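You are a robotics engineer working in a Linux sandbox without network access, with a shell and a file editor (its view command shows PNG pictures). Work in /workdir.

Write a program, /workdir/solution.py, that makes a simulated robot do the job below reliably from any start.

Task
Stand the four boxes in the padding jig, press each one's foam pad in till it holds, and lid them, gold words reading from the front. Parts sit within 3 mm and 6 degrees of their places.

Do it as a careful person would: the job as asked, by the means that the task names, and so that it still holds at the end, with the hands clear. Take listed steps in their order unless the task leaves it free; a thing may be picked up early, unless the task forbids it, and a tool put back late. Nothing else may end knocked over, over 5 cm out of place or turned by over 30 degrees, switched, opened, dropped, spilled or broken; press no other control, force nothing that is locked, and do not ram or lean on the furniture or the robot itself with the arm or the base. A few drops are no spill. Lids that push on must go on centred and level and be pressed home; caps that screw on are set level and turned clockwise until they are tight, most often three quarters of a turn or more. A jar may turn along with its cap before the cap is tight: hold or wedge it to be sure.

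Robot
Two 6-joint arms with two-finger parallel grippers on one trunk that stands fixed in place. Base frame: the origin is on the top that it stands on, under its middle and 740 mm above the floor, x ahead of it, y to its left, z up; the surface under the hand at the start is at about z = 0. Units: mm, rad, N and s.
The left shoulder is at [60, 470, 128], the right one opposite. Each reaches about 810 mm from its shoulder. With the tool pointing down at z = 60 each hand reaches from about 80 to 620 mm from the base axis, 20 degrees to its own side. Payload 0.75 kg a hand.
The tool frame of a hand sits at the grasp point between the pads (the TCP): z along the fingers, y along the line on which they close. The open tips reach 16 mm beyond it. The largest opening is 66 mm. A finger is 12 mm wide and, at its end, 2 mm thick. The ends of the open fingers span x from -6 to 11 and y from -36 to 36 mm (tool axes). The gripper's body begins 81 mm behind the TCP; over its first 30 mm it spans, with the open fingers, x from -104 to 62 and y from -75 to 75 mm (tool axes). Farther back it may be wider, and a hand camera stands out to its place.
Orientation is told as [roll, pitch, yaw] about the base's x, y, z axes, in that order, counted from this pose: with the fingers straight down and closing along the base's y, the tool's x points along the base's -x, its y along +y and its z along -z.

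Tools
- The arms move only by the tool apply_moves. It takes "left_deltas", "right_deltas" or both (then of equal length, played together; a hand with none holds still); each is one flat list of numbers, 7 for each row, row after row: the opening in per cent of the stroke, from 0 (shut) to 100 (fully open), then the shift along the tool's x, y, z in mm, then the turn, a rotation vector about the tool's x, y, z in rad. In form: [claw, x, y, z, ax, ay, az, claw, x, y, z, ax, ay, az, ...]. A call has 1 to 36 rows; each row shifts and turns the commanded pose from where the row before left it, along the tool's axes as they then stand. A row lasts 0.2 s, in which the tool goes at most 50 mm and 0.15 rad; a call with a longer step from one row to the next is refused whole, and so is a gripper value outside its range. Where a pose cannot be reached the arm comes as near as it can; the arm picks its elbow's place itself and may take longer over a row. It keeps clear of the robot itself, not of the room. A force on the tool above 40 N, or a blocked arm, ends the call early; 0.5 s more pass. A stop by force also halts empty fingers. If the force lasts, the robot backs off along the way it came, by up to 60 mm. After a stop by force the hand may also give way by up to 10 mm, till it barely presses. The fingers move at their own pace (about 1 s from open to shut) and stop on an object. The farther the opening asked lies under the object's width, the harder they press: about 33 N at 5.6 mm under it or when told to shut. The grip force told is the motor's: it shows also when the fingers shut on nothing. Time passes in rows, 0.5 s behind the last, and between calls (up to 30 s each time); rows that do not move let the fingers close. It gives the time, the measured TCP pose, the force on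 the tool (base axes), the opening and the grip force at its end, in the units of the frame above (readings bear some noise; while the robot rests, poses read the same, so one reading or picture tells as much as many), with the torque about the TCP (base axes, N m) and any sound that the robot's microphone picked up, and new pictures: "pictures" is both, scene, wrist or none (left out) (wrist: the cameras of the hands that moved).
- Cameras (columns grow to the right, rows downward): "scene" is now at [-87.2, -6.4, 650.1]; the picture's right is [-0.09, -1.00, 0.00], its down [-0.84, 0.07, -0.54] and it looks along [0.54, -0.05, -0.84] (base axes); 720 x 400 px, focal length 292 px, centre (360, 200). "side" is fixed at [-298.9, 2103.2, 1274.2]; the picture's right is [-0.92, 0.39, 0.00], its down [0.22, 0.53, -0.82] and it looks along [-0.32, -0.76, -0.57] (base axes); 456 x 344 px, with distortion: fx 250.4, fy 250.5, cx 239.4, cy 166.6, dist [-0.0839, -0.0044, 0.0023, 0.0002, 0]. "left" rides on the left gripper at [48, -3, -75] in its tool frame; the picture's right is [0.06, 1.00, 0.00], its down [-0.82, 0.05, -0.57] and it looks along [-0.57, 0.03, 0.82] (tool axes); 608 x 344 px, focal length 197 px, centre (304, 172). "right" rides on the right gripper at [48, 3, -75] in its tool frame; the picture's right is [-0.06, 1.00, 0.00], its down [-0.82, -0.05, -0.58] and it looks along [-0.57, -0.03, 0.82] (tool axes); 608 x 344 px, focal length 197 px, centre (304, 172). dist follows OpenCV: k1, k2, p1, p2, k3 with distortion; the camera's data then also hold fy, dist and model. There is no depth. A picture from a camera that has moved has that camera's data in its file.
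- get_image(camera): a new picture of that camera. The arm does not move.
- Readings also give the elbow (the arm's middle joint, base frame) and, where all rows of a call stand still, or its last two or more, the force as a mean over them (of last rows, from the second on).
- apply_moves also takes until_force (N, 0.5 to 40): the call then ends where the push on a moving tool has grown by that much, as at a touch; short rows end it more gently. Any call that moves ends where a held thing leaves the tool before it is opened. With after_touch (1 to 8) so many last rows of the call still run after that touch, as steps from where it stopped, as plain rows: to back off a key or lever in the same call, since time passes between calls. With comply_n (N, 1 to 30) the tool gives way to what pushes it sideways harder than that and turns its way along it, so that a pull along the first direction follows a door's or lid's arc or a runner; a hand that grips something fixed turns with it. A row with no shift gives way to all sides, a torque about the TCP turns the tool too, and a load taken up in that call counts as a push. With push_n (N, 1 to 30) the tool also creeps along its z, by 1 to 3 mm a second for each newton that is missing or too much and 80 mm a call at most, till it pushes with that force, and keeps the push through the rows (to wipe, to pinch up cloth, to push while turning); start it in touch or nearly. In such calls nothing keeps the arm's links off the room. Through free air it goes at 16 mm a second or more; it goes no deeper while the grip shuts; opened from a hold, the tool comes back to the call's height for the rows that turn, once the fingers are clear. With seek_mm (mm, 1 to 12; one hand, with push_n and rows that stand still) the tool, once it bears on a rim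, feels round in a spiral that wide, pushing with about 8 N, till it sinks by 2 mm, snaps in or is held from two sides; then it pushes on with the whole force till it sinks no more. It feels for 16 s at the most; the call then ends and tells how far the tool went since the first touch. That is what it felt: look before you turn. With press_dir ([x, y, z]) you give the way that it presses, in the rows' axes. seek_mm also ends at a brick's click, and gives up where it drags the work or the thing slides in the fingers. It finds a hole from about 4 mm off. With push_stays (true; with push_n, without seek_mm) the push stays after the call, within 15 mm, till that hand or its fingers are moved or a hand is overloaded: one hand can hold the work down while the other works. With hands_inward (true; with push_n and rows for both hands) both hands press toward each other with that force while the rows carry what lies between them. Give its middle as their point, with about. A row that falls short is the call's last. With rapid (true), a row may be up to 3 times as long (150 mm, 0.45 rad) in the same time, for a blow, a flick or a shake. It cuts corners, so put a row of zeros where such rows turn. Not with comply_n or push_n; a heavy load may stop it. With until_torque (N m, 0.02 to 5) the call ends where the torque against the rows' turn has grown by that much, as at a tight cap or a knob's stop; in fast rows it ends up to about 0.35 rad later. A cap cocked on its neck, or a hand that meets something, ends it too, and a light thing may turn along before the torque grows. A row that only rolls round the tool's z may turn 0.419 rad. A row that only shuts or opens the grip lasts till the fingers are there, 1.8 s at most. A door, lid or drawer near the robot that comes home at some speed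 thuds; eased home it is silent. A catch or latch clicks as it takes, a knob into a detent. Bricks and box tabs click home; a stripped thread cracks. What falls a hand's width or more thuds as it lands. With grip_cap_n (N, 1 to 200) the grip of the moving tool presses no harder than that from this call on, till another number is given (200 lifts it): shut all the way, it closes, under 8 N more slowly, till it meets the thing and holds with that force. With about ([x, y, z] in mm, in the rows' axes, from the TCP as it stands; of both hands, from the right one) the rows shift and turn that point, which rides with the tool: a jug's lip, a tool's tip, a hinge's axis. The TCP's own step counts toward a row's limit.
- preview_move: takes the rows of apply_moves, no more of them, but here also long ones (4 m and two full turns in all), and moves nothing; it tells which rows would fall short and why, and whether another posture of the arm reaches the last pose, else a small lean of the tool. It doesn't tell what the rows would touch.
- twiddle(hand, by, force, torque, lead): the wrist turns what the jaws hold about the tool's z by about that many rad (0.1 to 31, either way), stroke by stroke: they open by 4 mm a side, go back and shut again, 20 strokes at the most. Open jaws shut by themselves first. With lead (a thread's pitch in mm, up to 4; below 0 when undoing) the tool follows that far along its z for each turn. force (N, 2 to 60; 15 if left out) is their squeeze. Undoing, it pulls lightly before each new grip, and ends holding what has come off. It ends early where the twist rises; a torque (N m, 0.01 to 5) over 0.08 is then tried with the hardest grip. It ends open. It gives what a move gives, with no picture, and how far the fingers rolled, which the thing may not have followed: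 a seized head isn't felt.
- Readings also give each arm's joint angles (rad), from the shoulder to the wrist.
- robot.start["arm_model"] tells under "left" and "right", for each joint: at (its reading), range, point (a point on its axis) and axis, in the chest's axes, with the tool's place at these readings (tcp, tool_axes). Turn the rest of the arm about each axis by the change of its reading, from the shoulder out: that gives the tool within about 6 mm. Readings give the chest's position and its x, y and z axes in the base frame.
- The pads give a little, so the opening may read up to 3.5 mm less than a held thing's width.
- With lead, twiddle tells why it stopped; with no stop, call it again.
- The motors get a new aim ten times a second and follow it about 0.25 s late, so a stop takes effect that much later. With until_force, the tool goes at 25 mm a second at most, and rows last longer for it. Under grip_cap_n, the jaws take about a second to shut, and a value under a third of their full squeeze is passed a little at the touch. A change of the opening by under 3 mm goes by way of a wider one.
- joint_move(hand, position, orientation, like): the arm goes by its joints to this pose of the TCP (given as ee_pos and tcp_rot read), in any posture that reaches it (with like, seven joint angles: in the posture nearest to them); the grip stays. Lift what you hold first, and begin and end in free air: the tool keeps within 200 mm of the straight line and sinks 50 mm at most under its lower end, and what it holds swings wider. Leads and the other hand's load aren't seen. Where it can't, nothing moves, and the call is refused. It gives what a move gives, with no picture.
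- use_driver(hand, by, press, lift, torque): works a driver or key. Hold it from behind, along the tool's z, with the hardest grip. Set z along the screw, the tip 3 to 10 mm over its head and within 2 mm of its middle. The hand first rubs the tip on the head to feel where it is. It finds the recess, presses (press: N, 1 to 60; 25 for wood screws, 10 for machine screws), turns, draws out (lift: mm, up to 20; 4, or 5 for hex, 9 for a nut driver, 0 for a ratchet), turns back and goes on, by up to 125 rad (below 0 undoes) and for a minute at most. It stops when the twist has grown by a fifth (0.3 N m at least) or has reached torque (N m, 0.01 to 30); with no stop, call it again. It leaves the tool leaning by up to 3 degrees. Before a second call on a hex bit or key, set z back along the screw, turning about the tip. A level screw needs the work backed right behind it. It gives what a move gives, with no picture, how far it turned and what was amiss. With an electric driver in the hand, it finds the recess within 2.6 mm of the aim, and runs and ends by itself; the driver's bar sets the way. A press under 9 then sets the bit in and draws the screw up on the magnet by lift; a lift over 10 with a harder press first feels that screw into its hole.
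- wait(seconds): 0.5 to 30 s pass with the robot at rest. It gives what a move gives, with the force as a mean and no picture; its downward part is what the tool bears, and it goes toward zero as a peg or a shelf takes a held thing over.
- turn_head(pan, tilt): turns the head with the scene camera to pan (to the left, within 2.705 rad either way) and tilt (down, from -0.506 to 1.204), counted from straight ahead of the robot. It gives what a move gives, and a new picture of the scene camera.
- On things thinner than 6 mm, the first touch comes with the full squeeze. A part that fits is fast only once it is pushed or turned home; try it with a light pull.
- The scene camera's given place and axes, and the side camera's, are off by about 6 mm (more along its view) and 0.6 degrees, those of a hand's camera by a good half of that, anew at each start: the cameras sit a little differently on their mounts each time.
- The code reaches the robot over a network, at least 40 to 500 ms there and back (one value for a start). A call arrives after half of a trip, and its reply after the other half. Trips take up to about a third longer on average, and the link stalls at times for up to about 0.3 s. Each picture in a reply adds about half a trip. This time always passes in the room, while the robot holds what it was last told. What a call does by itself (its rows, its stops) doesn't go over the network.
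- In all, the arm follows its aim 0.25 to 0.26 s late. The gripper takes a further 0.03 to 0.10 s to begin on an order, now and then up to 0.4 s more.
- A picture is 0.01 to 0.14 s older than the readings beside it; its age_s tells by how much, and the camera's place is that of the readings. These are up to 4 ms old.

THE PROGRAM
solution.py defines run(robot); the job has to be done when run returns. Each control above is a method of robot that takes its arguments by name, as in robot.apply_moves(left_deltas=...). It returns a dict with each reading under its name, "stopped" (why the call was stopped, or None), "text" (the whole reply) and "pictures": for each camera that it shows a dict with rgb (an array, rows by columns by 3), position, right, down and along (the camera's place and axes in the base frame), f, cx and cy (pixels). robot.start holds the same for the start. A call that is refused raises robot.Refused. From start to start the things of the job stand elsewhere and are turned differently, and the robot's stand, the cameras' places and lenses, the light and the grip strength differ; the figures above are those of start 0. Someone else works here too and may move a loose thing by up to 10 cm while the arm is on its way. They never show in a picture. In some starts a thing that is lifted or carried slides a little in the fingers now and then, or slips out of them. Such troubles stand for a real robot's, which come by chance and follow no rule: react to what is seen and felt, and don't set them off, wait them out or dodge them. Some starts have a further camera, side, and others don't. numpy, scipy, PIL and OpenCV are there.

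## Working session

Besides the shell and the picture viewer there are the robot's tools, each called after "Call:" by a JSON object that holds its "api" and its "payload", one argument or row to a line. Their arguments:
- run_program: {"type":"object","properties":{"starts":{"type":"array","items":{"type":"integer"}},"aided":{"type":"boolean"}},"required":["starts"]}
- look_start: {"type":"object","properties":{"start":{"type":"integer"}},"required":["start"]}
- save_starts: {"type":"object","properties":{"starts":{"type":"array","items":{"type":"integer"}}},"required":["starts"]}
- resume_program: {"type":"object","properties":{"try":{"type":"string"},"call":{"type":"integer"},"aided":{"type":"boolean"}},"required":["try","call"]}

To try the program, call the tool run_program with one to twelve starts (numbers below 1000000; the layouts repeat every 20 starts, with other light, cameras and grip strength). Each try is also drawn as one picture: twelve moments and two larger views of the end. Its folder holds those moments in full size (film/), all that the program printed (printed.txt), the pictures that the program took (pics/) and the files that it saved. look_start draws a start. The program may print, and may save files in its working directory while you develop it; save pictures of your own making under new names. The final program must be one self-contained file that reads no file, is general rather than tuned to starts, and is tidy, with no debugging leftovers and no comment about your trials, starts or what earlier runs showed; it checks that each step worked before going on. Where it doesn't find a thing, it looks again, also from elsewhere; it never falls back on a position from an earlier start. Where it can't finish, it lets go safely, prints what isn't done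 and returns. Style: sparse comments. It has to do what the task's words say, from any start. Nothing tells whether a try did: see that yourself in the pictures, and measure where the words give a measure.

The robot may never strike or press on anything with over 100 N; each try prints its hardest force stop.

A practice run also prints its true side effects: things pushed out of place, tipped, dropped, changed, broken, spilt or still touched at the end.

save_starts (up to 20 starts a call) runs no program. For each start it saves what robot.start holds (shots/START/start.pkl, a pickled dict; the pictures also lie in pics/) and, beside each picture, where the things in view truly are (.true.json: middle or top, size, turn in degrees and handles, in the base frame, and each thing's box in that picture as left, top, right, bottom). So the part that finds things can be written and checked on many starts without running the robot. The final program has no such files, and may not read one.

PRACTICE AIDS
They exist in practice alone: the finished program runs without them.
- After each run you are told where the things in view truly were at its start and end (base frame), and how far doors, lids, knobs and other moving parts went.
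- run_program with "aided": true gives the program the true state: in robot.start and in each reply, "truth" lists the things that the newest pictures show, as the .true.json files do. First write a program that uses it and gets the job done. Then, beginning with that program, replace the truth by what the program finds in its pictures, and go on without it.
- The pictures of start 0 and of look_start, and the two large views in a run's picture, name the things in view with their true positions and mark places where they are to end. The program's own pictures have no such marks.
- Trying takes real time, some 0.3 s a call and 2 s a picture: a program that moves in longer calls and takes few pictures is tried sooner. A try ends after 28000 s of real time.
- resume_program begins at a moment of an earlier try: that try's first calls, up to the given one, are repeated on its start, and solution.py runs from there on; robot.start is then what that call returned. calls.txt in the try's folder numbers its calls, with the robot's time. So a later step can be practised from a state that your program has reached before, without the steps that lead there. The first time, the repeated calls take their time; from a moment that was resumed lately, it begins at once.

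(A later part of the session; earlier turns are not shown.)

Call:
{"api": "run_program", "payload": {
  "starts": [24,28],
  "aided": true
}}

```text
start 24: the program ran to its end; ended at 919 s after 302 calls; force stops 0; side effects: none; picture: runs/021_start24/film.png
truly, at the start (base frame, mm): 
truly, at the end (base frame, mm): ring box middle [268.0, -105.0, 26.0], turned 0.0 degrees; ring box lid middle [268.0, -15.0, 35.0], turned -90.0 degrees; ring box middle [268.0, -15.0, 26.0], turned 0.0 degrees; ring box lid middle [268.0, -106.0, 35.0], turned -90.0 degrees; earring box middle [361.0, -105.0, 23.0], turned -90.0 degrees; earring box lid middle [361.0, -16.0, 31.0], turned -90.0 degrees; earring box middle [361.0, -16.0, 23.0], turned 90.0 degrees; earring box lid middle [360.0, -106.0, 31.0], turned -90.0 degrees; ring pad middle [268.0, -15.0, 20.0], turned -90.0 degrees; ring pad middle [268.0, -105.0, 20.0], turned 90.0 degrees; earring pad middle [361.0, -16.0, 19.0], turned 90.0 degrees; earring pad middle [361.0, -105.0, 19.0], turned -90.0 degrees; spacer middle [249.0, 530.0, 11.0], turned -86.0 degrees; clamp frame middle [334.0, 438.0, 16.0], turned 0.0 degrees; frame rest middle [334.0, 438.0, 6.0], turned -90.0 degrees; thumb nut middle [319.0, 525.0, 7.0], turned 90.0 degrees

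start 28: the program ran to its end; ended at 1836 s after 765 calls; force stops 0; side effects: none; picture: runs/021_start28/film.png
truly, at the start (base frame, mm): 
truly, at the end (base frame, mm): ring box middle [268.0, -4.0, 26.0], turned 90.0 degrees; ring box lid middle [340.0, -216.0, 10.0], turned -91.0 degrees; ring box middle [268.0, 86.0, 26.0], turned -90.0 degrees; ring box lid middle [141.0, -248.0, 10.0], turned 180.0 degrees; earring box middle [360.0, -4.0, 23.0], turned 90.0 degrees; earring box lid middle [446.0, -206.0, 8.0], turned -106.0 degrees; earring box middle [360.0, 86.0, 23.0], turned 90.0 degrees; earring box lid middle [449.0, -308.0, 8.0], turned -102.0 degrees; ring pad middle [268.0, 86.0, 20.0], turned -90.0 degrees; ring pad middle [268.0, -4.0, 20.0], turned -90.0 degrees; earring pad middle [291.0, 227.0, 8.0], turned -89.0 degrees; earring pad middle [360.0, -4.0, 19.0], turned 90.0 degrees; clamp frame middle [334.0, 538.0, 16.0], turned 0.0 degrees; frame rest middle [334.0, 538.0, 6.0], turned -90.0 degrees; spacer middle [249.0, 630.0, 11.0], turned -86.0 degrees; long divider middle [249.0, -633.0, 19.0], turned 0.0 degrees
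```

```bash
cd /workdir; cat > lg.sh <<'E'
#!/bin/bash
# usage: lg.sh run-prefix [regex to keep]
for d in /workdir/runs/$1*; do echo "== $(basename $d)"; grep -E "${2:-STEP|TROUB|^lined|^in |pressed|check|END|Error|Trace|File|loose}" $d/log.txt | sed 's/ \+/ /g; s/the force on the tool changed.*line/force/; s/np.float64//g' | sed -E 's/([0-9]\.[0-9][0-9])[0-9]+/\1/g' | cut -c1-${3:-200}; done
E
chmod +x lg.sh; ./lg.sh 021
```

```text
== 021_start24
STEP (('ring', 45, -52.3), 'box') call 10
lined ring box [-0.16 -0.06 -0.14 0. -0. -0. ]
in ring box [ 0.14 -0.58 0.24 0. -0.02 -0. ] depth 7.22
check ring box 0.87 104.34 [-0.51 -0.47 0. 0. 0. -0. ]
STEP (('ring', -45, -52.3), 'box') call 24
lined ring box [-0.28 0.12 -1.6 0. 0. 0. ]
in ring box [ 0.11 0.12 1.29 -0. -0. 0. ] depth 6.62
check ring box 0.76 102.41 [-0.72 -0.1 0. 0. 0. 0. ]
STEP (('earring', 45, 39.5), 'box') call 62
lined earring box [ 0.51 -0.93 0.18 0. -0. 0. ]
in earring box [ 0.37 -1.04 -0.1 0. -0. 0. ] depth 7.95
check earring box 0.83 129.14 [ 0.08 -0.82 0. 0. 0. 0. ]
STEP (('earring', -45, 39.5), 'box') call 88
lined earring box [ 0.25 -0.05 -2.7 0. -0. -0. ]
in earring box [ 0.52 0.21 2.19 0. -0. 0. ] depth 5.66
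check earring box 0.88 125.00 [ 0.55 0.21 0. 0. 0. -0.02]
STEP (('ring', 45, -52.3), 'pad') call 116
lined ring pad [ 0.12 -0.39 -0.54 -0. 0.01 0.01]
in ring pad [-0.08 -0.07 24.74 -0. 0.02 0. ] depth 6.79
pressed ring pad 1.69 snap
check ring pad 0.99 29.74 [0.12 0.17 0. 0. 0. 0. ]
STEP (('ring', -45, -52.3), 'pad') call 138
lined ring pad [ 0.07 0.51 -1.02 0. 0.01 0. ]
in ring pad [ 0.83 -0.2 26.99 0. 0.01 -0. ] depth 4.76
pressed ring pad 1.77 snap
check ring pad 1.0 23.67 [-0.52 0.31 0. 0. 0. 0. ]
STEP (('earring', 45, 39.5), 'pad') call 161
lined earring pad [ 0.7 -0.3 0.31 0. 0. -0. ]
in earring pad [ 0.89 0.18 19.91 0. -0.01 -0.01] depth 5.74
pressed earring pad 0.75 snap
check earring pad 0.86 20.38 [-0.48 0.45 0. 0. 0. 0. ]
STEP (('earring', -45, 39.5), 'pad') call 188
lined earring pad [-0.21 0.04 -2.44 -0. 0. 0. ]
in earring pad [ 0.18 0.06 20.04 -0. 0. 0. ] depth 5.77
pressed earring pad 2.45 snap
check earring pad 1.0 25.51 [-0.8 0.33 0. 0. 0. 0.01]
STEP (('ring', 45, -52.3), 'lid') call 211
lined ring lid [ 0.4 -0.33 0.52 0. 0.01 -0. ]
in ring lid [ 0.31 -0.01 0.22 -0. 0.01 -0. ] depth 17.58
pressed ring lid 0.86 
check ring lid 0.98 112.36 [ 0.11 -0.2 0. 0. 0. -0.01]
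STEP (('ring', -45, -52.3), 'lid') call 235
lined ring lid [ 0.13 -0.12 0.1 0. -0. 0. ]
in ring lid [-0.1 -0.32 -0.15 0.01 -0. -0. ] depth 17.95
pressed ring lid 1.14 
check ring lid 0.98 112.12 [-0.02 -0.18 0. 0. 0. -0. ]
STEP (('earring', 45, 39.5), 'lid') call 257
lined earring lid [ 0.47 -0.46 -0.08 -0. 0. -0. ]
in earring lid [-0. 0.41 0.94 -0. -0. -0.01] depth 12.86
pressed earring lid 1.05 
check earring lid 0.99 125.49 [0. 0.52 0. 0. 0. 0. ]
STEP (('earring', -45, 39.5), 'lid') call 276
lined earring lid [ 0.42 -0.17 -1.71 -0. 0.01 -0.01]
in earring lid [ 0.25 -0.13 1.51 -0. 0.01 -0.01] depth 12.19
pressed earring lid 1.08 
check earring lid 1.0 133.02 [-0.1 -0.48 0. 0. 0. -0.01]
END 12
== 021_start28
STEP (('ring', 45, -52.3), 'box') call 10
lined ring box [ 0.17 1.17 -2.68 0. 0. 0. ]
in ring box [-0.73 0.91 2.06 0.01 0.03 0. ] depth 5.18
check ring box 0.91 104.80 [-0.58 0.84 0. 0. 0. -0. ]
STEP (('ring', -45, -52.3), 'box') call 50
TROUBLE the left hand could not be lined up
 loose ring lid[ 136. -246. 10.] ring box[138. 256. 17.]! earring box[397. 398. 25.]! earring lid[ 442. -309. 8.] earring lid[ 441. -208. 8.] ring lid[ 334. -217. 10.] earring box[378. 181. 14.] earri
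STEP (('ring', -45, -52.3), 'box') call 79
lined ring box [-0.06 2.34 -2.98 0.01 -0. 0.01]
in ring box [-0.2 2.05 4.06 0. -0.01 0.01] depth 3.70
TROUBLE the left hand could not be lined up
 loose ring lid[ 136. -246. 10.] earring box[397. 398. 25.]! earring lid[ 442. -309. 8.] earring lid[ 441. -208. 8.] ring lid[ 334. -217. 10.] ring box[140. 152. 17.] earring box[378. 181. 14.] earrin
STEP (('ring', -45, -52.3), 'box') call 218
lined ring box [-1.18 1.78 -3.46 0.01 -0. 0. ]
in ring box [-1.08 1.29 3.77 -0. 0.01 0. ] depth 3.86
TROUBLE the left hand could not be lined up
 loose ring lid[ 136. -246. 10.] earring box[397. 398. 25.]! earring lid[ 442. -309. 8.] earring lid[ 441. -208. 8.] ring lid[ 334. -217. 10.] ring box[140. 153. 17.] earring box[378. 181. 14.] earrin
STEP (('ring', -45, -52.3), 'box') call 300
lined ring box [-0.53 1.62 -1.44 0. -0.02 0. ]
in ring box [-0.82 0.93 1.65 -0. -0. 0. ] depth 6.16
check ring box 0.92 105.03 [-0.43 0.33 0. 0. 0. 0. ]
STEP (('earring', 45, 39.5), 'box') call 342
lined earring box [-1.84 1.47 -3.83 0.01 0. 0. ]
in earring box [-0.01 1.91 1.67 0.01 0. 0.01] depth 6.17
check earring box 0.78 148.59 [-0.05 1.15 0. 0. 0. 0.01]
STEP (('earring', -45, 39.5), 'box') call 387
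TROUBLE the earring box is not where it was
 loose ring lid[ 136. -246. 10.] earring lid[ 441. -309. 8.] earring lid[ 441. -208. 8.] ring lid[ 334. -216. 10.] earring box[220. 349. 14.] earring pad[362. 280. 8.] earring pad[380. -89. 8.] ring p
STEP (('earring', -45, 39.5), 'box') call 424
lined earring box [-1.03 1.62 -2.7 0. 0. -0. ]
in earring box [-0.74 1.34 2.69 -0. -0. 0. ] depth 5.28
check earring box 0.71 129.75 [ 0.34 0.91 0. 0. 0. -0.01]
STEP (('ring', 45, -52.3), 'pad') call 474
lined ring pad [-0.44 -0.63 -1. -0. 0. -0. ]
in ring pad [-0.16 0.19 26.2 -0. 0. -0.01] depth 5.64
pressed ring pad 3.23 snap
check ring pad 0.99 19.93 [-0.08 0.13 0. 0. 0. 0. ]
STEP (('ring', -45, -52.3), 'pad') call 496
TROUBLE the left hand could not be lined up
 loose ring lid[ 136. -246. 10.] earring lid[ 441. -308. 8.] earring lid[ 441. -208. 8.] ring lid[ 334. -216. 10.] earring pad[362. 280. 8.] earring pad[380. -89. 8.] ring pad[242. 225. 9.]
STEP (('ring', -45, -52.3), 'pad') call 562
TROUBLE the left hand could not be lined up
 loose ring lid[ 136. -246. 10.] earring lid[ 441. -308. 8.] earring lid[ 441. -208. 8.] ring lid[ 334. -216. 10.] earring pad[362. 280. 8.] earring pad[380. -89. 8.] ring pad[243. 223. 9.]
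STEP (('ring', -45, -52.3), 'pad') call 621
lined ring pad [ 0.44 1.86 -3.35 0.01 -0.02 0. ]
in ring pad [ 0.36 1.36 26.2 0. -0.02 0. ] depth 5.24
pressed ring pad 1.86 snap
check ring pad 1.0 21.92 [0.29 0.23 0. 0. 0. 0.01]
STEP (('earring', 45, 39.5), 'pad') call 671
TROUBLE the earring pad is not where it was
 loose ring lid[ 136. -246. 10.] earring lid[ 441. -308. 8.] earring lid[ 441. -208. 8.] ring lid[ 334. -216. 10.] earring pad[ 303. -136. 8.] earring pad[362. 280. 8.]
STEP (('earring', 45, 39.5), 'pad') call 679
lined earring pad [-0.2 0.25 -0.74 0. 0. 0. ]
in earring pad [-0.26 0.2 21.64 0. -0.01 -0. ] depth 4.02
pressed earring pad 2.76 snap
check earring pad 0.87 43.26 [ 0.27 -1.4 0. 0. 0. 0. ]
STEP (('earring', -45, 39.5), 'pad') call 701
TROUBLE the left hand could not be lined up
 loose ring lid[ 136. -246. 10.] earring lid[ 441. -308. 8.] earring lid[ 441. -208. 8.] ring lid[ 334. -216. 10.] earring pad[293. 227. 8.]
END 7
```

```bash
cd /workdir; grep lift runs/021_start24/log.txt | sed 's/ \+/ /g' | awk 'NR%4==1' | head -12; echo; grep lift runs/021_start28/log.txt | sed 's/ \+/ /g' | awk 'NR%4==1' | head -14; grep 'look#' runs/021_start28/log.txt | sed 's/look#//; s/ \+/ /g' | awk '$1>=50 && $1<=135' | cut -c1-150 | head -24
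```

```text
 lift r 24 moved [ 0.11 -0.69 18.04] dq [ 0. -21. -28. -2. 60. 1.] lag [-2. 31. 19. -1. -9. -2.] [-2. 1. 6. -0. 1. -4.]
 lift l 24 moved [ 1.09 -0.34 23.36] dq [ -1. -43. -26. -4. 68. 14.] lag [ 0. 29. 10. -1. -10. -4.] [-2. 7. -3. -3. 1. -4.]
 lift l 24 moved [ 0.31 0.1 18.6 ] dq [ 0. -16. -39. -2. 66. 0.] lag [ 0. 39. 9. -6. -6. 0.] [ 1. 9. -0. -5. -1. 2.]
 lift l 24 moved [ 0.24 -0.46 22.67] dq [ 0. -40. -40. 4. 83. -4.] lag [ 4. 25. 14. -1. -9. 5.] [ 1. 5. -1. -4. 3. 1.]
 lift r 24 moved [ 0.08 -0.67 21.92] dq [ -2. -50. -26. 2. 77. -2.] lag [ -5. 13. 24. -3. -11. 2.] [-5. -3. 3. -1. 5. -7.]
 lift l 26 moved [ 0.2 -0.52 19.12] dq [ 0. -2. -63. 1. 79. 0.] lag [ 6. 41. 12. -3. -3. 0.] [ 6. 6. 8. -6. -1. -0.]
 lift r 31 moved [-0.67 -1.53 29.58] dq [ 0. -31. -52. 0. 101. 0.] lag [-1. 19. 11. -1. 6. 3.] [-2. 2. 1. -5. 1. -0.]
 lift r 24 moved [ 0.96 0.42 24.3 ] dq [ 0. -75. -42. -2. 113. 0.] lag [ -1. 10. 16. -10. -6. 8.] [ -0. -4. 3. -10. 2. 7.]
 lift r 26 moved [ 0.16 -0.19 18.9 ] dq [ 0. -7. -52. 2. 80. 0.] lag [-2. 37. 14. 2. -3. -4.] [-1. 5. 4. -3. 1. -4.]
 lift r 26 moved [ 0.85 0.7 25.76] dq [ -1. -19. -58. 0. 89. 0.] lag [-1. 25. -4. 1. 11. 1.] [-1. 2. 3. -4. 2. -2.]

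 lift l 24 moved [-0.74 0.77 21.49] dq [ 0. -37. -31. 4. 80. 2.] lag [ 3. 22. 18. 4. -4. -3.] [ 1. 3. 2. -3. 1. -0.]
 lift l 30 moved [ 1.72 -0.95 35.31] dq [ 0. -98. -19. 33. 65. -96.] lag [ -1. 7. 9. 6. -2. -11.] [ 1. 5. -9. 12. 4. -4.]
 lift l 12 moved [-1.82 1.14 11.36] dq [ 0. -10. -22. 2. 50. -4.] lag [ 1. 19. 7. 4. 10. -8.] [-3. 3. 1. -5. 3. -5.]
 lift l 24 moved [-0.09 -0.28 22.68] dq [ -2. -41. -39. 4. 89. 2.] lag [ 2. 19. 18. 6. -4. -4.] [ 1. -4. 7. -3. -1. -2.]
 lift l 25 moved [ 1.44 -4.52 31.69] dq [ 0. -51. -61. 2. 94. 3.] lag [ 2. 19. 22. -3. -3. -1.] [ 2. 1. 7. -12. -2. 4.]
 lift l 26 moved [-1.44 -0.54 20.02] dq [ 2. -2. -62. 2. 78. 3.] lag [ 1. 21. 41. -13. -14. -6.] [ -1. -7. 32. -15. -12. -2.]
 lift l 24 moved [ 0.09 0.66 22.99] dq [ -5. -68. -40. 0. 106. 3.] lag [ 1. 9. 14. -15. -2. 9.] [ 1. -6. -2. -20. 10. 11.]
 lift r 35 moved [-0.03 0.23 32.51] dq [ 0. -26. -66. 0. 96. 0.] lag [ 0. 20. 12. -1. -6. 2.] [-2. 8. -1. -4. 2. -3.]
 lift l 25 moved [ 4.77 -2.68 31.66] dq [ 0. -56. -58. -9. 93. 13.] lag [-2. 8. 10. 3. 4. -3.] [ 6. 2. 3. -27. 4. 18.]
 lift l 25 moved [ 3.79 -2.76 31.92] dq [ 0. -57. -54. -7. 92. 9.] lag [ -2. 20. 17. -2. -11. -8.] [-2. 2. 5. -3. -9. -4.]
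 lift r 25 moved [-0.99 -0.46 18.91] dq [ 0. -8. -49. 2. 73. -3.] lag [ 4. 34. 24. -4. -7. 4.] [ 3. 6. 9. -6. -2. 3.]
 lift l 24 moved [ 0.67 -0.2 21.76] dq [ -1. -39. -32. 0. 75. 7.] lag [-1. 23. 18. 2. -5. -8.] [-2. 1. 2. -4. 2. -5.]
 50 l at [265.9 -4.6 87.65] d [-0.3 0.04 -0.36] [-0.03 -0.13 0.01] | jig:0.94/236 epad:0.70/40 rpad:0.30/53 rbox:0.92/105
 51 l at [142.33 261.86 95.54] d [6.1 4.59 2.24] [0.13 0.27 0.15] | jig:0.82/37 rbox:0.86/100 ebox:0.64/53 epad:1.00/41 rpad:1.00/20
 52 l at [145.72 255.9 87.86] d [ 0.77 0.43 -1.38] [ 1.12 -0.52 -0.29] | jig:1.00/24 rbox:1.00/99 rpad:0.82/79
 58 l at [142.91 256.95 55.05] d [ 0.18 0.72 -0.38] [ 0.19 0.07 -0.06] | rbox:1.00/100 rpad:0.65/78
 64 l at [142.37 256.62 56.61] d [-0.2 0.28 -0.05] [ 0.07 -0.04 -0.05] | rbox:1.00/100 rpad:0.63/80
 70 l at [142.31 256.98 56.31] d [-0.12 -0.24 -0.15] [ 0.02 -0.04 -0.03] | jig:0.90/9 rbox:1.00/100 rpad:0.69/79
 75 l at [142.05 256.84 55.07] d [-0.47 0.07 -0.36] [ 0.06 0.02 -0.03] | rbox:1.00/100 rpad:0.69/76
 80 l at [132.37 255.57 89.83] d [-1.98 0.29 0.67] [-0.71 1.12 -0.03] | jig:0.89/25 rbox:0.74/104 ebox:0.77/38 epad:1.00/16 rpad:1.00/34
 81 l at [146.26 255.78 87.14] d [ 0.75 0.63 -1.13] [ 1.3 -1.36 0.52] | jig:1.00/25 rbox:1.00/100 rpad:0.85/79
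 87 l at [144.68 256.92 55.77] d [ 0.37 0.76 -0.56] [ 0.07 -0.11 0.08] | rbox:1.00/100 rpad:0.78/78
 93 l at [144.29 256.32 55.63] d [-0.01 0.07 0.11] [ 0.03 -0.06 -0.06] | rbox:1.00/100 rpad:0.78/78
 99 l at [143.63 256.64 55.41] d [-0.29 0.05 -0.31] [-0.02 0.02 -0.02] | rbox:1.00/100 rpad:0.78/76
 103 l at [144. 255.88 55.26] d [-0.02 0.04 -0.06] [-0.01 -0. 0.02] | rbox:1.00/100 rpad:0.78/77
 106 l at [142.69 255.6 52.33] d [-0.08 0.36 -0.28] [0.08 0.08 0.03] | rbox*:1.00/66 rpad:0.74/70 | grip [-2.03 -0.12 12.45] [ 27.6 -27.6 -86.97]
 107 l UNSURE at [132.2 148.91 46.29] d [0. 0. 0.] [0. 0. 0.] | jig:0.48/15 rbox*:1.00/66 rpad:1.00/16 | grip [-2.02 -0.11 12.63] [ 28.07 -28.11 -86.8
 112 l at [143.95 152.69 102.2 ] d [-2.89 0.86 -0.41] [ 0.24 1.15 -1.01] | jig:0.51/90 rbox:0.70/89 ebox:0.37/27 rpad:1.00/38 rpad:0.57/39
 113 l at [156.82 143.62 102.41] d [ 0.49 -5.97 -1.81] [ 2.56 -0.32 0.78] | jig:0.66/75 rbox:1.00/107 ebox:1.00/21 rpad:0.84/44
 119 l at [154.7 152.85 72.37] d [ 0.47 1.31 -0.01] [ 0.07 -0.04 -0.2 ] | jig:0.54/70 rbox:1.00/85 rpad:0.53/49
 125 l at [153.32 152. 71.83] d [-0.17 0.33 -0.2 ] [0.28 0.07 0.37] | jig:0.68/70 rbox:1.00/84 rpad:0.81/50
 131 l at [152.56 150.92 70.89] d [-1.14 -0.06 -0.33] [ 0.11 0.05 -0.04] | jig:0.71/70 rbox:1.00/84 rpad:0.85/49
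 135 l at [154.15 151.78 72.17] d [-0.07 0.05 -0.03] [ 0. -0.02 -0.02] | jig:0.72/70 rbox:1.00/85 rpad:0.84/50
```

```bash
cd /workdir && ls && wc -l dev/p[0-9]_*.py dev/harness.py
```

```text
dev
lg.sh
lk.sh
mont.py
pics
runs
shots
solution.py
start0
view
   71 dev/p1_base.py
  321 dev/p2_vision.py
   36 dev/p3_arm.py
  232 dev/p4_find.py
  231 dev/p5_hand.py
  172 dev/p6_bench.py
  191 dev/p7_plan.py
  251 dev/p8_job.py
   98 dev/harness.py
 1603 total
```

```bash
cd /workdir && cat dev/p1_base.py dev/p2_vision.py
```

```text
"""Stands four jewellery boxes in their jig, presses in the pads and puts on the lids."""
from itertools import product

import cv2
import numpy as np
from scipy.spatial.transform import Rotation

X, Y, Z = np.eye(3)
DEG = np.pi / 180
DOWN = np.diag([-1.0, 1.0, -1.0])

# Width, length, height. A lid's words stand upright toward its +y.
SIZES = {
    ('ring', 'box'): (50, 50, 34), ('earring', 'box'): (50, 80, 28),
    ('ring', 'pad'): (45, 45, 18), ('earring', 'pad'): (45, 75, 16),
    ('ring', 'lid'): (55.3, 55.3, 20), ('earring', 'lid'): (55.3, 85.3, 16),
    ('', 'jig'): (190, 194.2, 17),
}
POCKETS = [('earring', -45, 39.5), ('earring', 45, 39.5), ('ring', -45, -52.3), ('ring', 45, -52.3)]
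POCKET_PLAY = 4.3
POCKET_DEPTH = 8.0
WALL = 2.0


def unit(v):
    return v / np.linalg.norm(v, axis=-1, keepdims=True)


def turn(vector):
    return cv2.Rodrigues(np.asarray(vector, float))[0]


def turn_of(R):
    return Rotation.from_matrix(R).as_rotvec()


def frame(R=np.eye(3), p=(0, 0, 0)):
    T = np.eye(4)
    T[:3, :3], T[:3, 3] = R, p
    return T


def inv(T):
    return frame(T[:3, :3].T, -T[:3, :3].T @ T[:3, 3])


def carry(T, points):
    return np.asarray(points, float) @ T[:3, :3].T + T[:3, 3]


def shifted(T, d):
    return frame(T[:3, :3], T[:3, 3] + d)


def nudged(T, step):
    return frame(turn(step[3:]) @ T[:3, :3], T[:3, 3] + step[:3])


def gap(A, B):
    """The shift and the turn that take A to B."""
    return np.r_[B[:3, 3] - A[:3, 3], turn_of(B[:3, :3] @ A[:3, :3].T)]


def ramp(v, a, b):
    return np.clip((v - a) / (b - a), 0, 1)


def wrap(angle, period=2 * np.pi):
    return (angle + period / 2) % period - period / 2


# ---------------------------------------------------------------- models

RED, WOOD, DARK = range(3)
CORNERS = np.array([[x, y, z] for x in (-1, 1) for y in (-1, 1) for z in (-1, 1)], float)


def edge_points(a, b, face1, face2, pocket=False, spacing=2.0):
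    """Rows of: point, tangent, the normals of the two faces that meet there, pocket flag."""
    length = np.linalg.norm(b - a)
    t = np.linspace(1.5, length - 1.5, max(2, int(length / spacing))) / length
    rest = np.r_[(b - a) / length, face1, face2, pocket]
    return np.c_[a + t[:, None] * (b - a), np.tile(rest, (len(t), 1))]


def rim_points(centre, half, up, pocket=False):
    rows = []
    for across, along in ((X, Y), (Y, X)):
        for s in (-1, 1):
            mid = centre + s * across * (across[:2] @ half)
            reach = along * (along[:2] @ half)
            rows.append(edge_points(mid - reach, mid + reach, up, -s * across, pocket))
    return rows


class Part:
    def __init__(self, style, kind, pose):
        self.style, self.kind, self.pose = style, kind, pose
        self.size = np.array(SIZES[style, kind], float)
        self.half = h = self.size / 2
        self.colour = {'pad': DARK, 'jig': WOOD}.get(kind, RED)
        self.mouth = {'box': 1, 'lid': -1}.get(kind, 0)
        self.spread, self.basis = np.zeros(6), np.eye(3)
        self.held = False
        self.shown = self.found = self.known = 0.0
        self.slack, self.checked = 3.0, False
        rows = []
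        for i in range(3):
            e, f, g = np.roll(np.eye(3), -i, 0)
            for s in (-1, 1):
                for t in (-1, 1):
                    mid = (s * f + t * g) * h
                    rows.append(edge_points(mid - e * h, mid + e * h, s * f, t * g))
        self.solids = [(np.zeros(3), h)]
        if self.mouth:
            rows += rim_points(self.mouth * Z * h, h[:2] - WALL, self.mouth * Z)
            self.solids = [(n * (h - WALL / 2), h + abs(n) * (WALL / 2 - h))
                           for n in (X, -X, Y, -Y, -self.mouth * Z)]
        if kind == 'jig':
            for name, x, y in POCKETS:
                opening = (np.array(SIZES[name, 'box'][:2]) + POCKET_PLAY) / 2
                rows += rim_points(np.array([x, y, h[2]]), opening, Z, True)
        self.edges = np.vstack(rows)

    def __str__(self):
        return f'{self.style} {self.kind}'.strip()

    @property
    def p(self):
        return self.pose[:3, 3]

    @property
    def R(self):
        return self.pose[:3, :3]

    @property
    def upright(self):
        return self.R[2, 2] > 0.8

    def corners(self):
        return carry(self.pose, CORNERS * self.half)

    def distance(self, points):
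        d = abs(carry(inv(self.pose), points)) - self.half
        return np.linalg.norm(np.maximum(d, 0), axis=1) + np.minimum(d.max(1), 0)

    def hides(self, eye, points, grow):
        back = inv(self.pose)
        o = carry(back, eye)
        d = carry(back, points) - o
        d[abs(d) < 1e-9] = 1e-9
        hidden = np.zeros(len(points), bool)
        for centre, half in self.solids:
            a, b = (centre - half - grow - o) / d, (centre + half + grow - o) / d
            near, far = np.minimum(a, b).max(1), np.maximum(a, b).min(1)
            hidden |= (near < far) & (near > 0) & (near < 1)
        return hidden


class Fingers(Part):
    """The sharp edges of the open fingers, in the tool frame."""

    def __init__(self, pose, width):
        super().__init__('ring', 'pad', pose)
        self.solids, rows = [], []
        for s in (-1, 1):
            for a, b, out in (((9.7, 2, 12), (17.3, 17.8, -25), X), ((-2.7, -0.2, 8), (-19.3, 4.2, -40), -X)):
                a, b = (np.add(p, Y * width / 2) * (1, s, 1) for p in (a, b))
                sight = unit(np.array([48, 0, -75]) - a)
                out = unit(np.cross(sight, b - a)) * np.sign(np.cross(sight, b - a) @ (out + out[0] * s * Y))
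                rows.append(edge_points(a, b, out + 0.5 * sight, out - 0.5 * sight))
        self.edges = np.vstack(rows)


# ---------------------------------------------------------------- pictures

def sample(image, uv):
    uv = np.asarray(uv, np.float32) - np.float32(0.5)
    return cv2.remap(image, uv[..., 0], uv[..., 1], cv2.INTER_LINEAR, borderMode=cv2.BORDER_REPLICATE)


def colour_classes(rgb):
    """How red, how wooden (or golden) and how dark each pixel is."""
    r, g, b = cv2.split(rgb)
    red = ramp((r - g) / (r + g + 10), 0.2, 0.34) * ramp(r - g, 10, 22)
    wood = ramp((g - b) / (g + b + 10), 0.07, 0.13) * ramp(g - b, 8, 16) * ramp(r - g, -6, 4) * (1 - red)
    dark = ramp(np.maximum(np.maximum(r, g), b), 85, 55) * (1 - red) * (1 - wood)
    return cv2.merge([red, wood, dark])


class View:
    def __init__(self, picture):
        rgb = picture['rgb'].astype(np.float32)
        few = rgb[::4, ::4].reshape(-1, 3)
        top = few.max(1)
        grey = few[(top > 75) & (top < 240) & (few.min(1) > 0.74 * top)]
        if len(grey) > 200:
            tone = np.median(grey, 0)
            rgb = rgb * np.clip(150 / tone.mean(), 0.7, 1.4) * (tone.mean() / tone) ** 0.8
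        self.rgb = rgb.astype(np.float32)
        self.classes = colour_classes(cv2.GaussianBlur(self.rgb, (0, 0), 0.5))
        r, g, b = cv2.split(self.rgb)
        self.gold = ramp((g - b) / (r + 20), 0.04, 0.22) * ramp(r - b, 25, 50)
        self.f = picture['f']
        self.centre = np.array([picture['cx'], picture['cy']])
        self.shape = rgb.shape[:2]
        axes = np.stack([picture['right'], picture['down'], picture['along']], 1)
        self.pose = frame(Rotation.from_matrix(axes).as_matrix(), picture['position'])
        self.blind = np.zeros(self.shape, np.uint8)

    @property
    def eye(self):
        return self.pose[:3, 3]

    def project(self, points):
        c = (np.asarray(points, float) - self.eye) @ self.pose[:3, :3]
        return self.f * c[..., :2] / np.maximum(c[..., 2:], 1) + self.centre

    def rays(self, uv):
        xy = (np.asarray(uv, float) - self.centre) / self.f
        return np.concatenate([xy, np.ones_like(xy[..., :1])], -1) @ self.pose[:3, :3].T

    def on_plane(self, uv, z):
        d = self.rays(uv)
        return self.eye + d * (z - self.eye[2]) / np.minimum(d[..., 2:], -1e-3)

    def open_at(self, uv, margin=3):
        h, w = self.shape
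        inside = (uv > margin).all(1) & (uv < (w - margin, h - margin)).all(1)
        u, v = np.clip(uv, 0, (w - 1, h - 1)).astype(int).T
        return inside & (self.blind[v, u] == 0)

    def move(self, pose, parts):
        for part in parts:
            if part.held:
                part.pose = pose @ inv(self.pose) @ part.pose
        self.pose = pose


class Outline:
    """The points on a part's edges that a view should show, with their normals in the picture."""

    def __init__(self, view, part, others):
        e = part.edges
        points = carry(part.pose, e[:, :3])
        tangent, f1, f2 = (e[:, i:i + 3] @ part.R.T for i in (3, 6, 9))
        to_eye = unit(view.eye - points)
        c1, c2 = (f1 * to_eye).sum(1), (f2 * to_eye).sum(1)
        pocket = e[:, 12] > 0
        crease = (c1 > 0) & (c2 > 0) & ~pocket
        uv = view.project(points)
        keep = ((c1 > 0) | (c2 > 0)) & view.open_at(uv) & ((points - view.eye) @ view.pose[:3, 2] > 20)
        scale = view.f / np.linalg.norm(view.eye - points, axis=1)
        keep &= ~crease | (np.minimum(c1, c2) * part.size.min() * scale > 5)
        if part.mouth:
            on_rim = (e[:, 2] * part.mouth > part.half[2] - 0.1)
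            keep &= ~(crease & on_rim)
        if pocket.any():
            keep &= ~pocket | (scale > 0.6)
        along = view.project(points + tangent) - uv
        normal = unit(along + 1e-9)[:, ::-1] * (1, -1)
        inward = view.project(points - np.where(((c1 > c2) | pocket)[:, None], f2, f1)) - uv
        normal *= np.where((inward * normal).sum(1) > 0, -1, 1)[:, None]
        index = np.flatnonzero(keep)
        for other in [part] + [o for o in others if o is not part]:
            if len(index) and not (other.kind == 'jig' and (other is part or part.held)):
                near_points = points[index] + to_eye[index] * (0.3 if other is part else 2.5)
                hidden = other.hides(view.eye, near_points, -0.1 if other is part else 1.2)
                if other is not part and other.colour == part.colour:
                    beyond = view.eye + 2000 * view.rays(uv[index] + 1.5 * normal[index])
                    hidden |= other.hides(view.eye, beyond, 1.0) & ~crease[index]
                index = index[~hidden]
        self.part, self.local, self.uv, self.normal = part, e[index, :3], uv[index], normal[index]
        self.pocket, self.crease = pocket[index], crease[index]
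        self.weight = np.minimum(1, np.linalg.norm(along[index], axis=1) * 2 / 3)
        self.along = unit(along[index] + 1e-9)

    def search(self, view, reach):
        """For each point the nearest fitting edge along the normal: its offset and its quality."""
        k = np.arange(-reach - 4, reach + 4.01, 0.5)
        line = self.uv[:, None] + k[None, :, None] * self.normal[:, None]
        rgb = sum(sample(view.rgb, line + s * self.along[:, None]) for s in (-1, 0, 1)) / 3
        classes = sample(view.classes, line)
        own = classes[..., self.part.colour]
        n = len(k)

        def at(a, px):
            return a[:, 8 + int(2 * px):n - 8 + int(2 * px)]

        light = rgb.sum(2) + 20
        step = at(light, -1) / at(light, 1) - 1
        both = at(own, -2) * at(own, 2)
        contrast = np.linalg.norm(at(rgb, -1.5) - at(rgb, 1.5), axis=2)
        fit = np.maximum(at(own, -1), at(own, -2)) * (1 - at(own, 2)) * ramp(contrast, 10, 30)
        if self.part.colour == WOOD:
            fit = fit * (1 - at(classes[..., RED], 2)) * (1 - at(classes[..., DARK], 2))
        even = ramp(abs(at(light, -1.5) / at(light, -4) - 1), 0.2, 0.06)
        fit = np.where(self.pocket[:, None], both * ramp(step, 0.03, 0.16) * even, fit)
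        fit = np.where(self.crease[:, None], both * ramp(abs(step), 0.06, 0.3), fit)
        slope = np.linalg.norm(at(rgb, -0.5) - at(rgb, 0.5), axis=2)
        offsets = k[8:-8]
        merit = fit * np.sqrt(slope) * np.exp(-0.5 * (offsets / reach) ** 2)
        best = merit.argmax(1)
        row = np.arange(len(best))
        window = best[:, None] + 8 + np.arange(-4, 5)
        profile = rgb[row[:, None], window]
        change = (np.diff(profile, axis=1) * (profile[:, -2] - profile[:, 1])[:, None]).sum(2)
        change = np.maximum(change - 0.25 * change.max(1, keepdims=True), 0) + 1e-9
        fine = change @ np.arange(-1.75, 1.8, 0.5) / change.sum(1)
        quality = fit[row, best] * np.where(self.crease, 0.3, np.where(self.pocket, 0.6, 1))
        return offsets[best] + fine, quality


def shift_scores(view, outlines, reach, stride):
    """How well the outlines match the colours for each shift of the picture."""
    steps = np.arange(-reach, reach + 0.1, stride)
    shifts = np.stack(np.meshgrid(steps, steps), -1).reshape(-1, 2)
    score = np.zeros(len(shifts))
    for o in outlines:
        use = np.flatnonzero(~o.pocket & ~o.crease)[::2]
        if len(use):
            mask = np.ascontiguousarray(view.classes[..., o.part.colour]) * (view.blind == 0)
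            uv, n = o.uv[use, None] + shifts, max(1.5, stride) * o.normal[use, None]
            score += o.weight[use] @ np.maximum(sample(mask, uv - n) - sample(mask, uv + n), -0.3)
    return shifts, score


def aim_view(view, parts, reach):
    """Turns the view till the standing parts roughly lie on their colours."""
    start, best = view.pose, (-np.inf, view.pose)
    for yaw in (0, -2.5 * DEG, 2.5 * DEG):
        view.move(nudged(start, np.r_[0, 0, 0, 0, 0, yaw]), parts)
        shifts, score = shift_scores(view, [Outline(view, p, parts) for p in parts if not p.held], reach, 2)
        score *= 1 - 0.15 * (shifts ** 2).sum(1) / reach ** 2 - abs(yaw)
        du, dv = shifts[score.argmax()] / view.f / 1.15
        if score.max() > best[0]:
            best = score.max(), view.pose @ frame(turn([dv, -du, 0]))
    view.move(best[1], parts)


def fit_edges(view, parts, spread, reaches=(6, 4, 2.5, 2), only=None):
    """Fits the view's pose (within spread) and those of the parts (within theirs) to the edges.

    Leaves in each part how much of its outline was looked for, and the share that was found.
    """
    used = parts if only is None else only
    prior = np.concatenate([spread] + [p.spread for p in used])
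    free = prior > 0
    moved = np.zeros(len(prior))
    for reach in reaches:
        found = []
        for i, part in enumerate(used):
            o = Outline(view, part, parts)
            part.shown, part.found = 0.0, 0.0
            if len(o.uv) > 3:
                offset, quality = o.search(view, reach)
                found.append((i, o, o.uv + offset[:, None] * o.normal, quality))
        for _ in range(3):
            H = np.diag(1 / np.maximum(prior, 1e-6) ** 2)
            g = -H @ moved
            for i, o, target, quality in found:
                part = o.part
                points = carry(part.pose, o.local)
                c = (points - view.eye) @ view.pose[:3, :3]
                miss = ((target - view.project(points)) * o.normal).sum(1)
                a = np.c_[o.normal, -(o.normal * c[:, :2]).sum(1) / c[:, 2]] * view.f / c[:, 2:]
                a = a @ view.pose[:3, :3].T
                J = np.c_[-a, -np.cross(points - view.eye, a), a @ part.basis,
                          np.cross(points - part.p, a) @ part.basis]
                J[:, :6] *= not part.held
                w = o.weight * quality / (1 + (miss / (0.3 * reach)) ** 2) ** 2
                where = np.r_[0:6, 6 * i + 6:6 * i + 12]
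                H[np.ix_(where, where)] += (J.T * w) @ J
                g[where] += (J.T * w) @ miss
                plain = o.weight * ~o.crease * ~o.pocket
                part.shown = plain.sum()
                part.found = plain @ ((abs(miss) < 1.2) & (quality > 0.3)) / max(part.shown, 1e-6)
            step = np.zeros(len(prior))
            covariance = np.linalg.inv(H[np.ix_(free, free)])
            step[free] = covariance @ g[free]
            moved += step
            for i, part in enumerate(used):
                part.pose = nudged(part.pose, (step[6 * i + 6:6 * i + 12].reshape(2, 3) @ part.basis.T).ravel())
            view.move(nudged(view.pose, step[:6]), parts)
    doubt = np.zeros(len(prior))
    doubt[free] = np.sqrt(np.diag(covariance))
    view.doubt = doubt[:6]
    for i, part in enumerate(used):
        part.doubt = doubt[6 * i + 6:6 * i + 12]
    view.found = found
```

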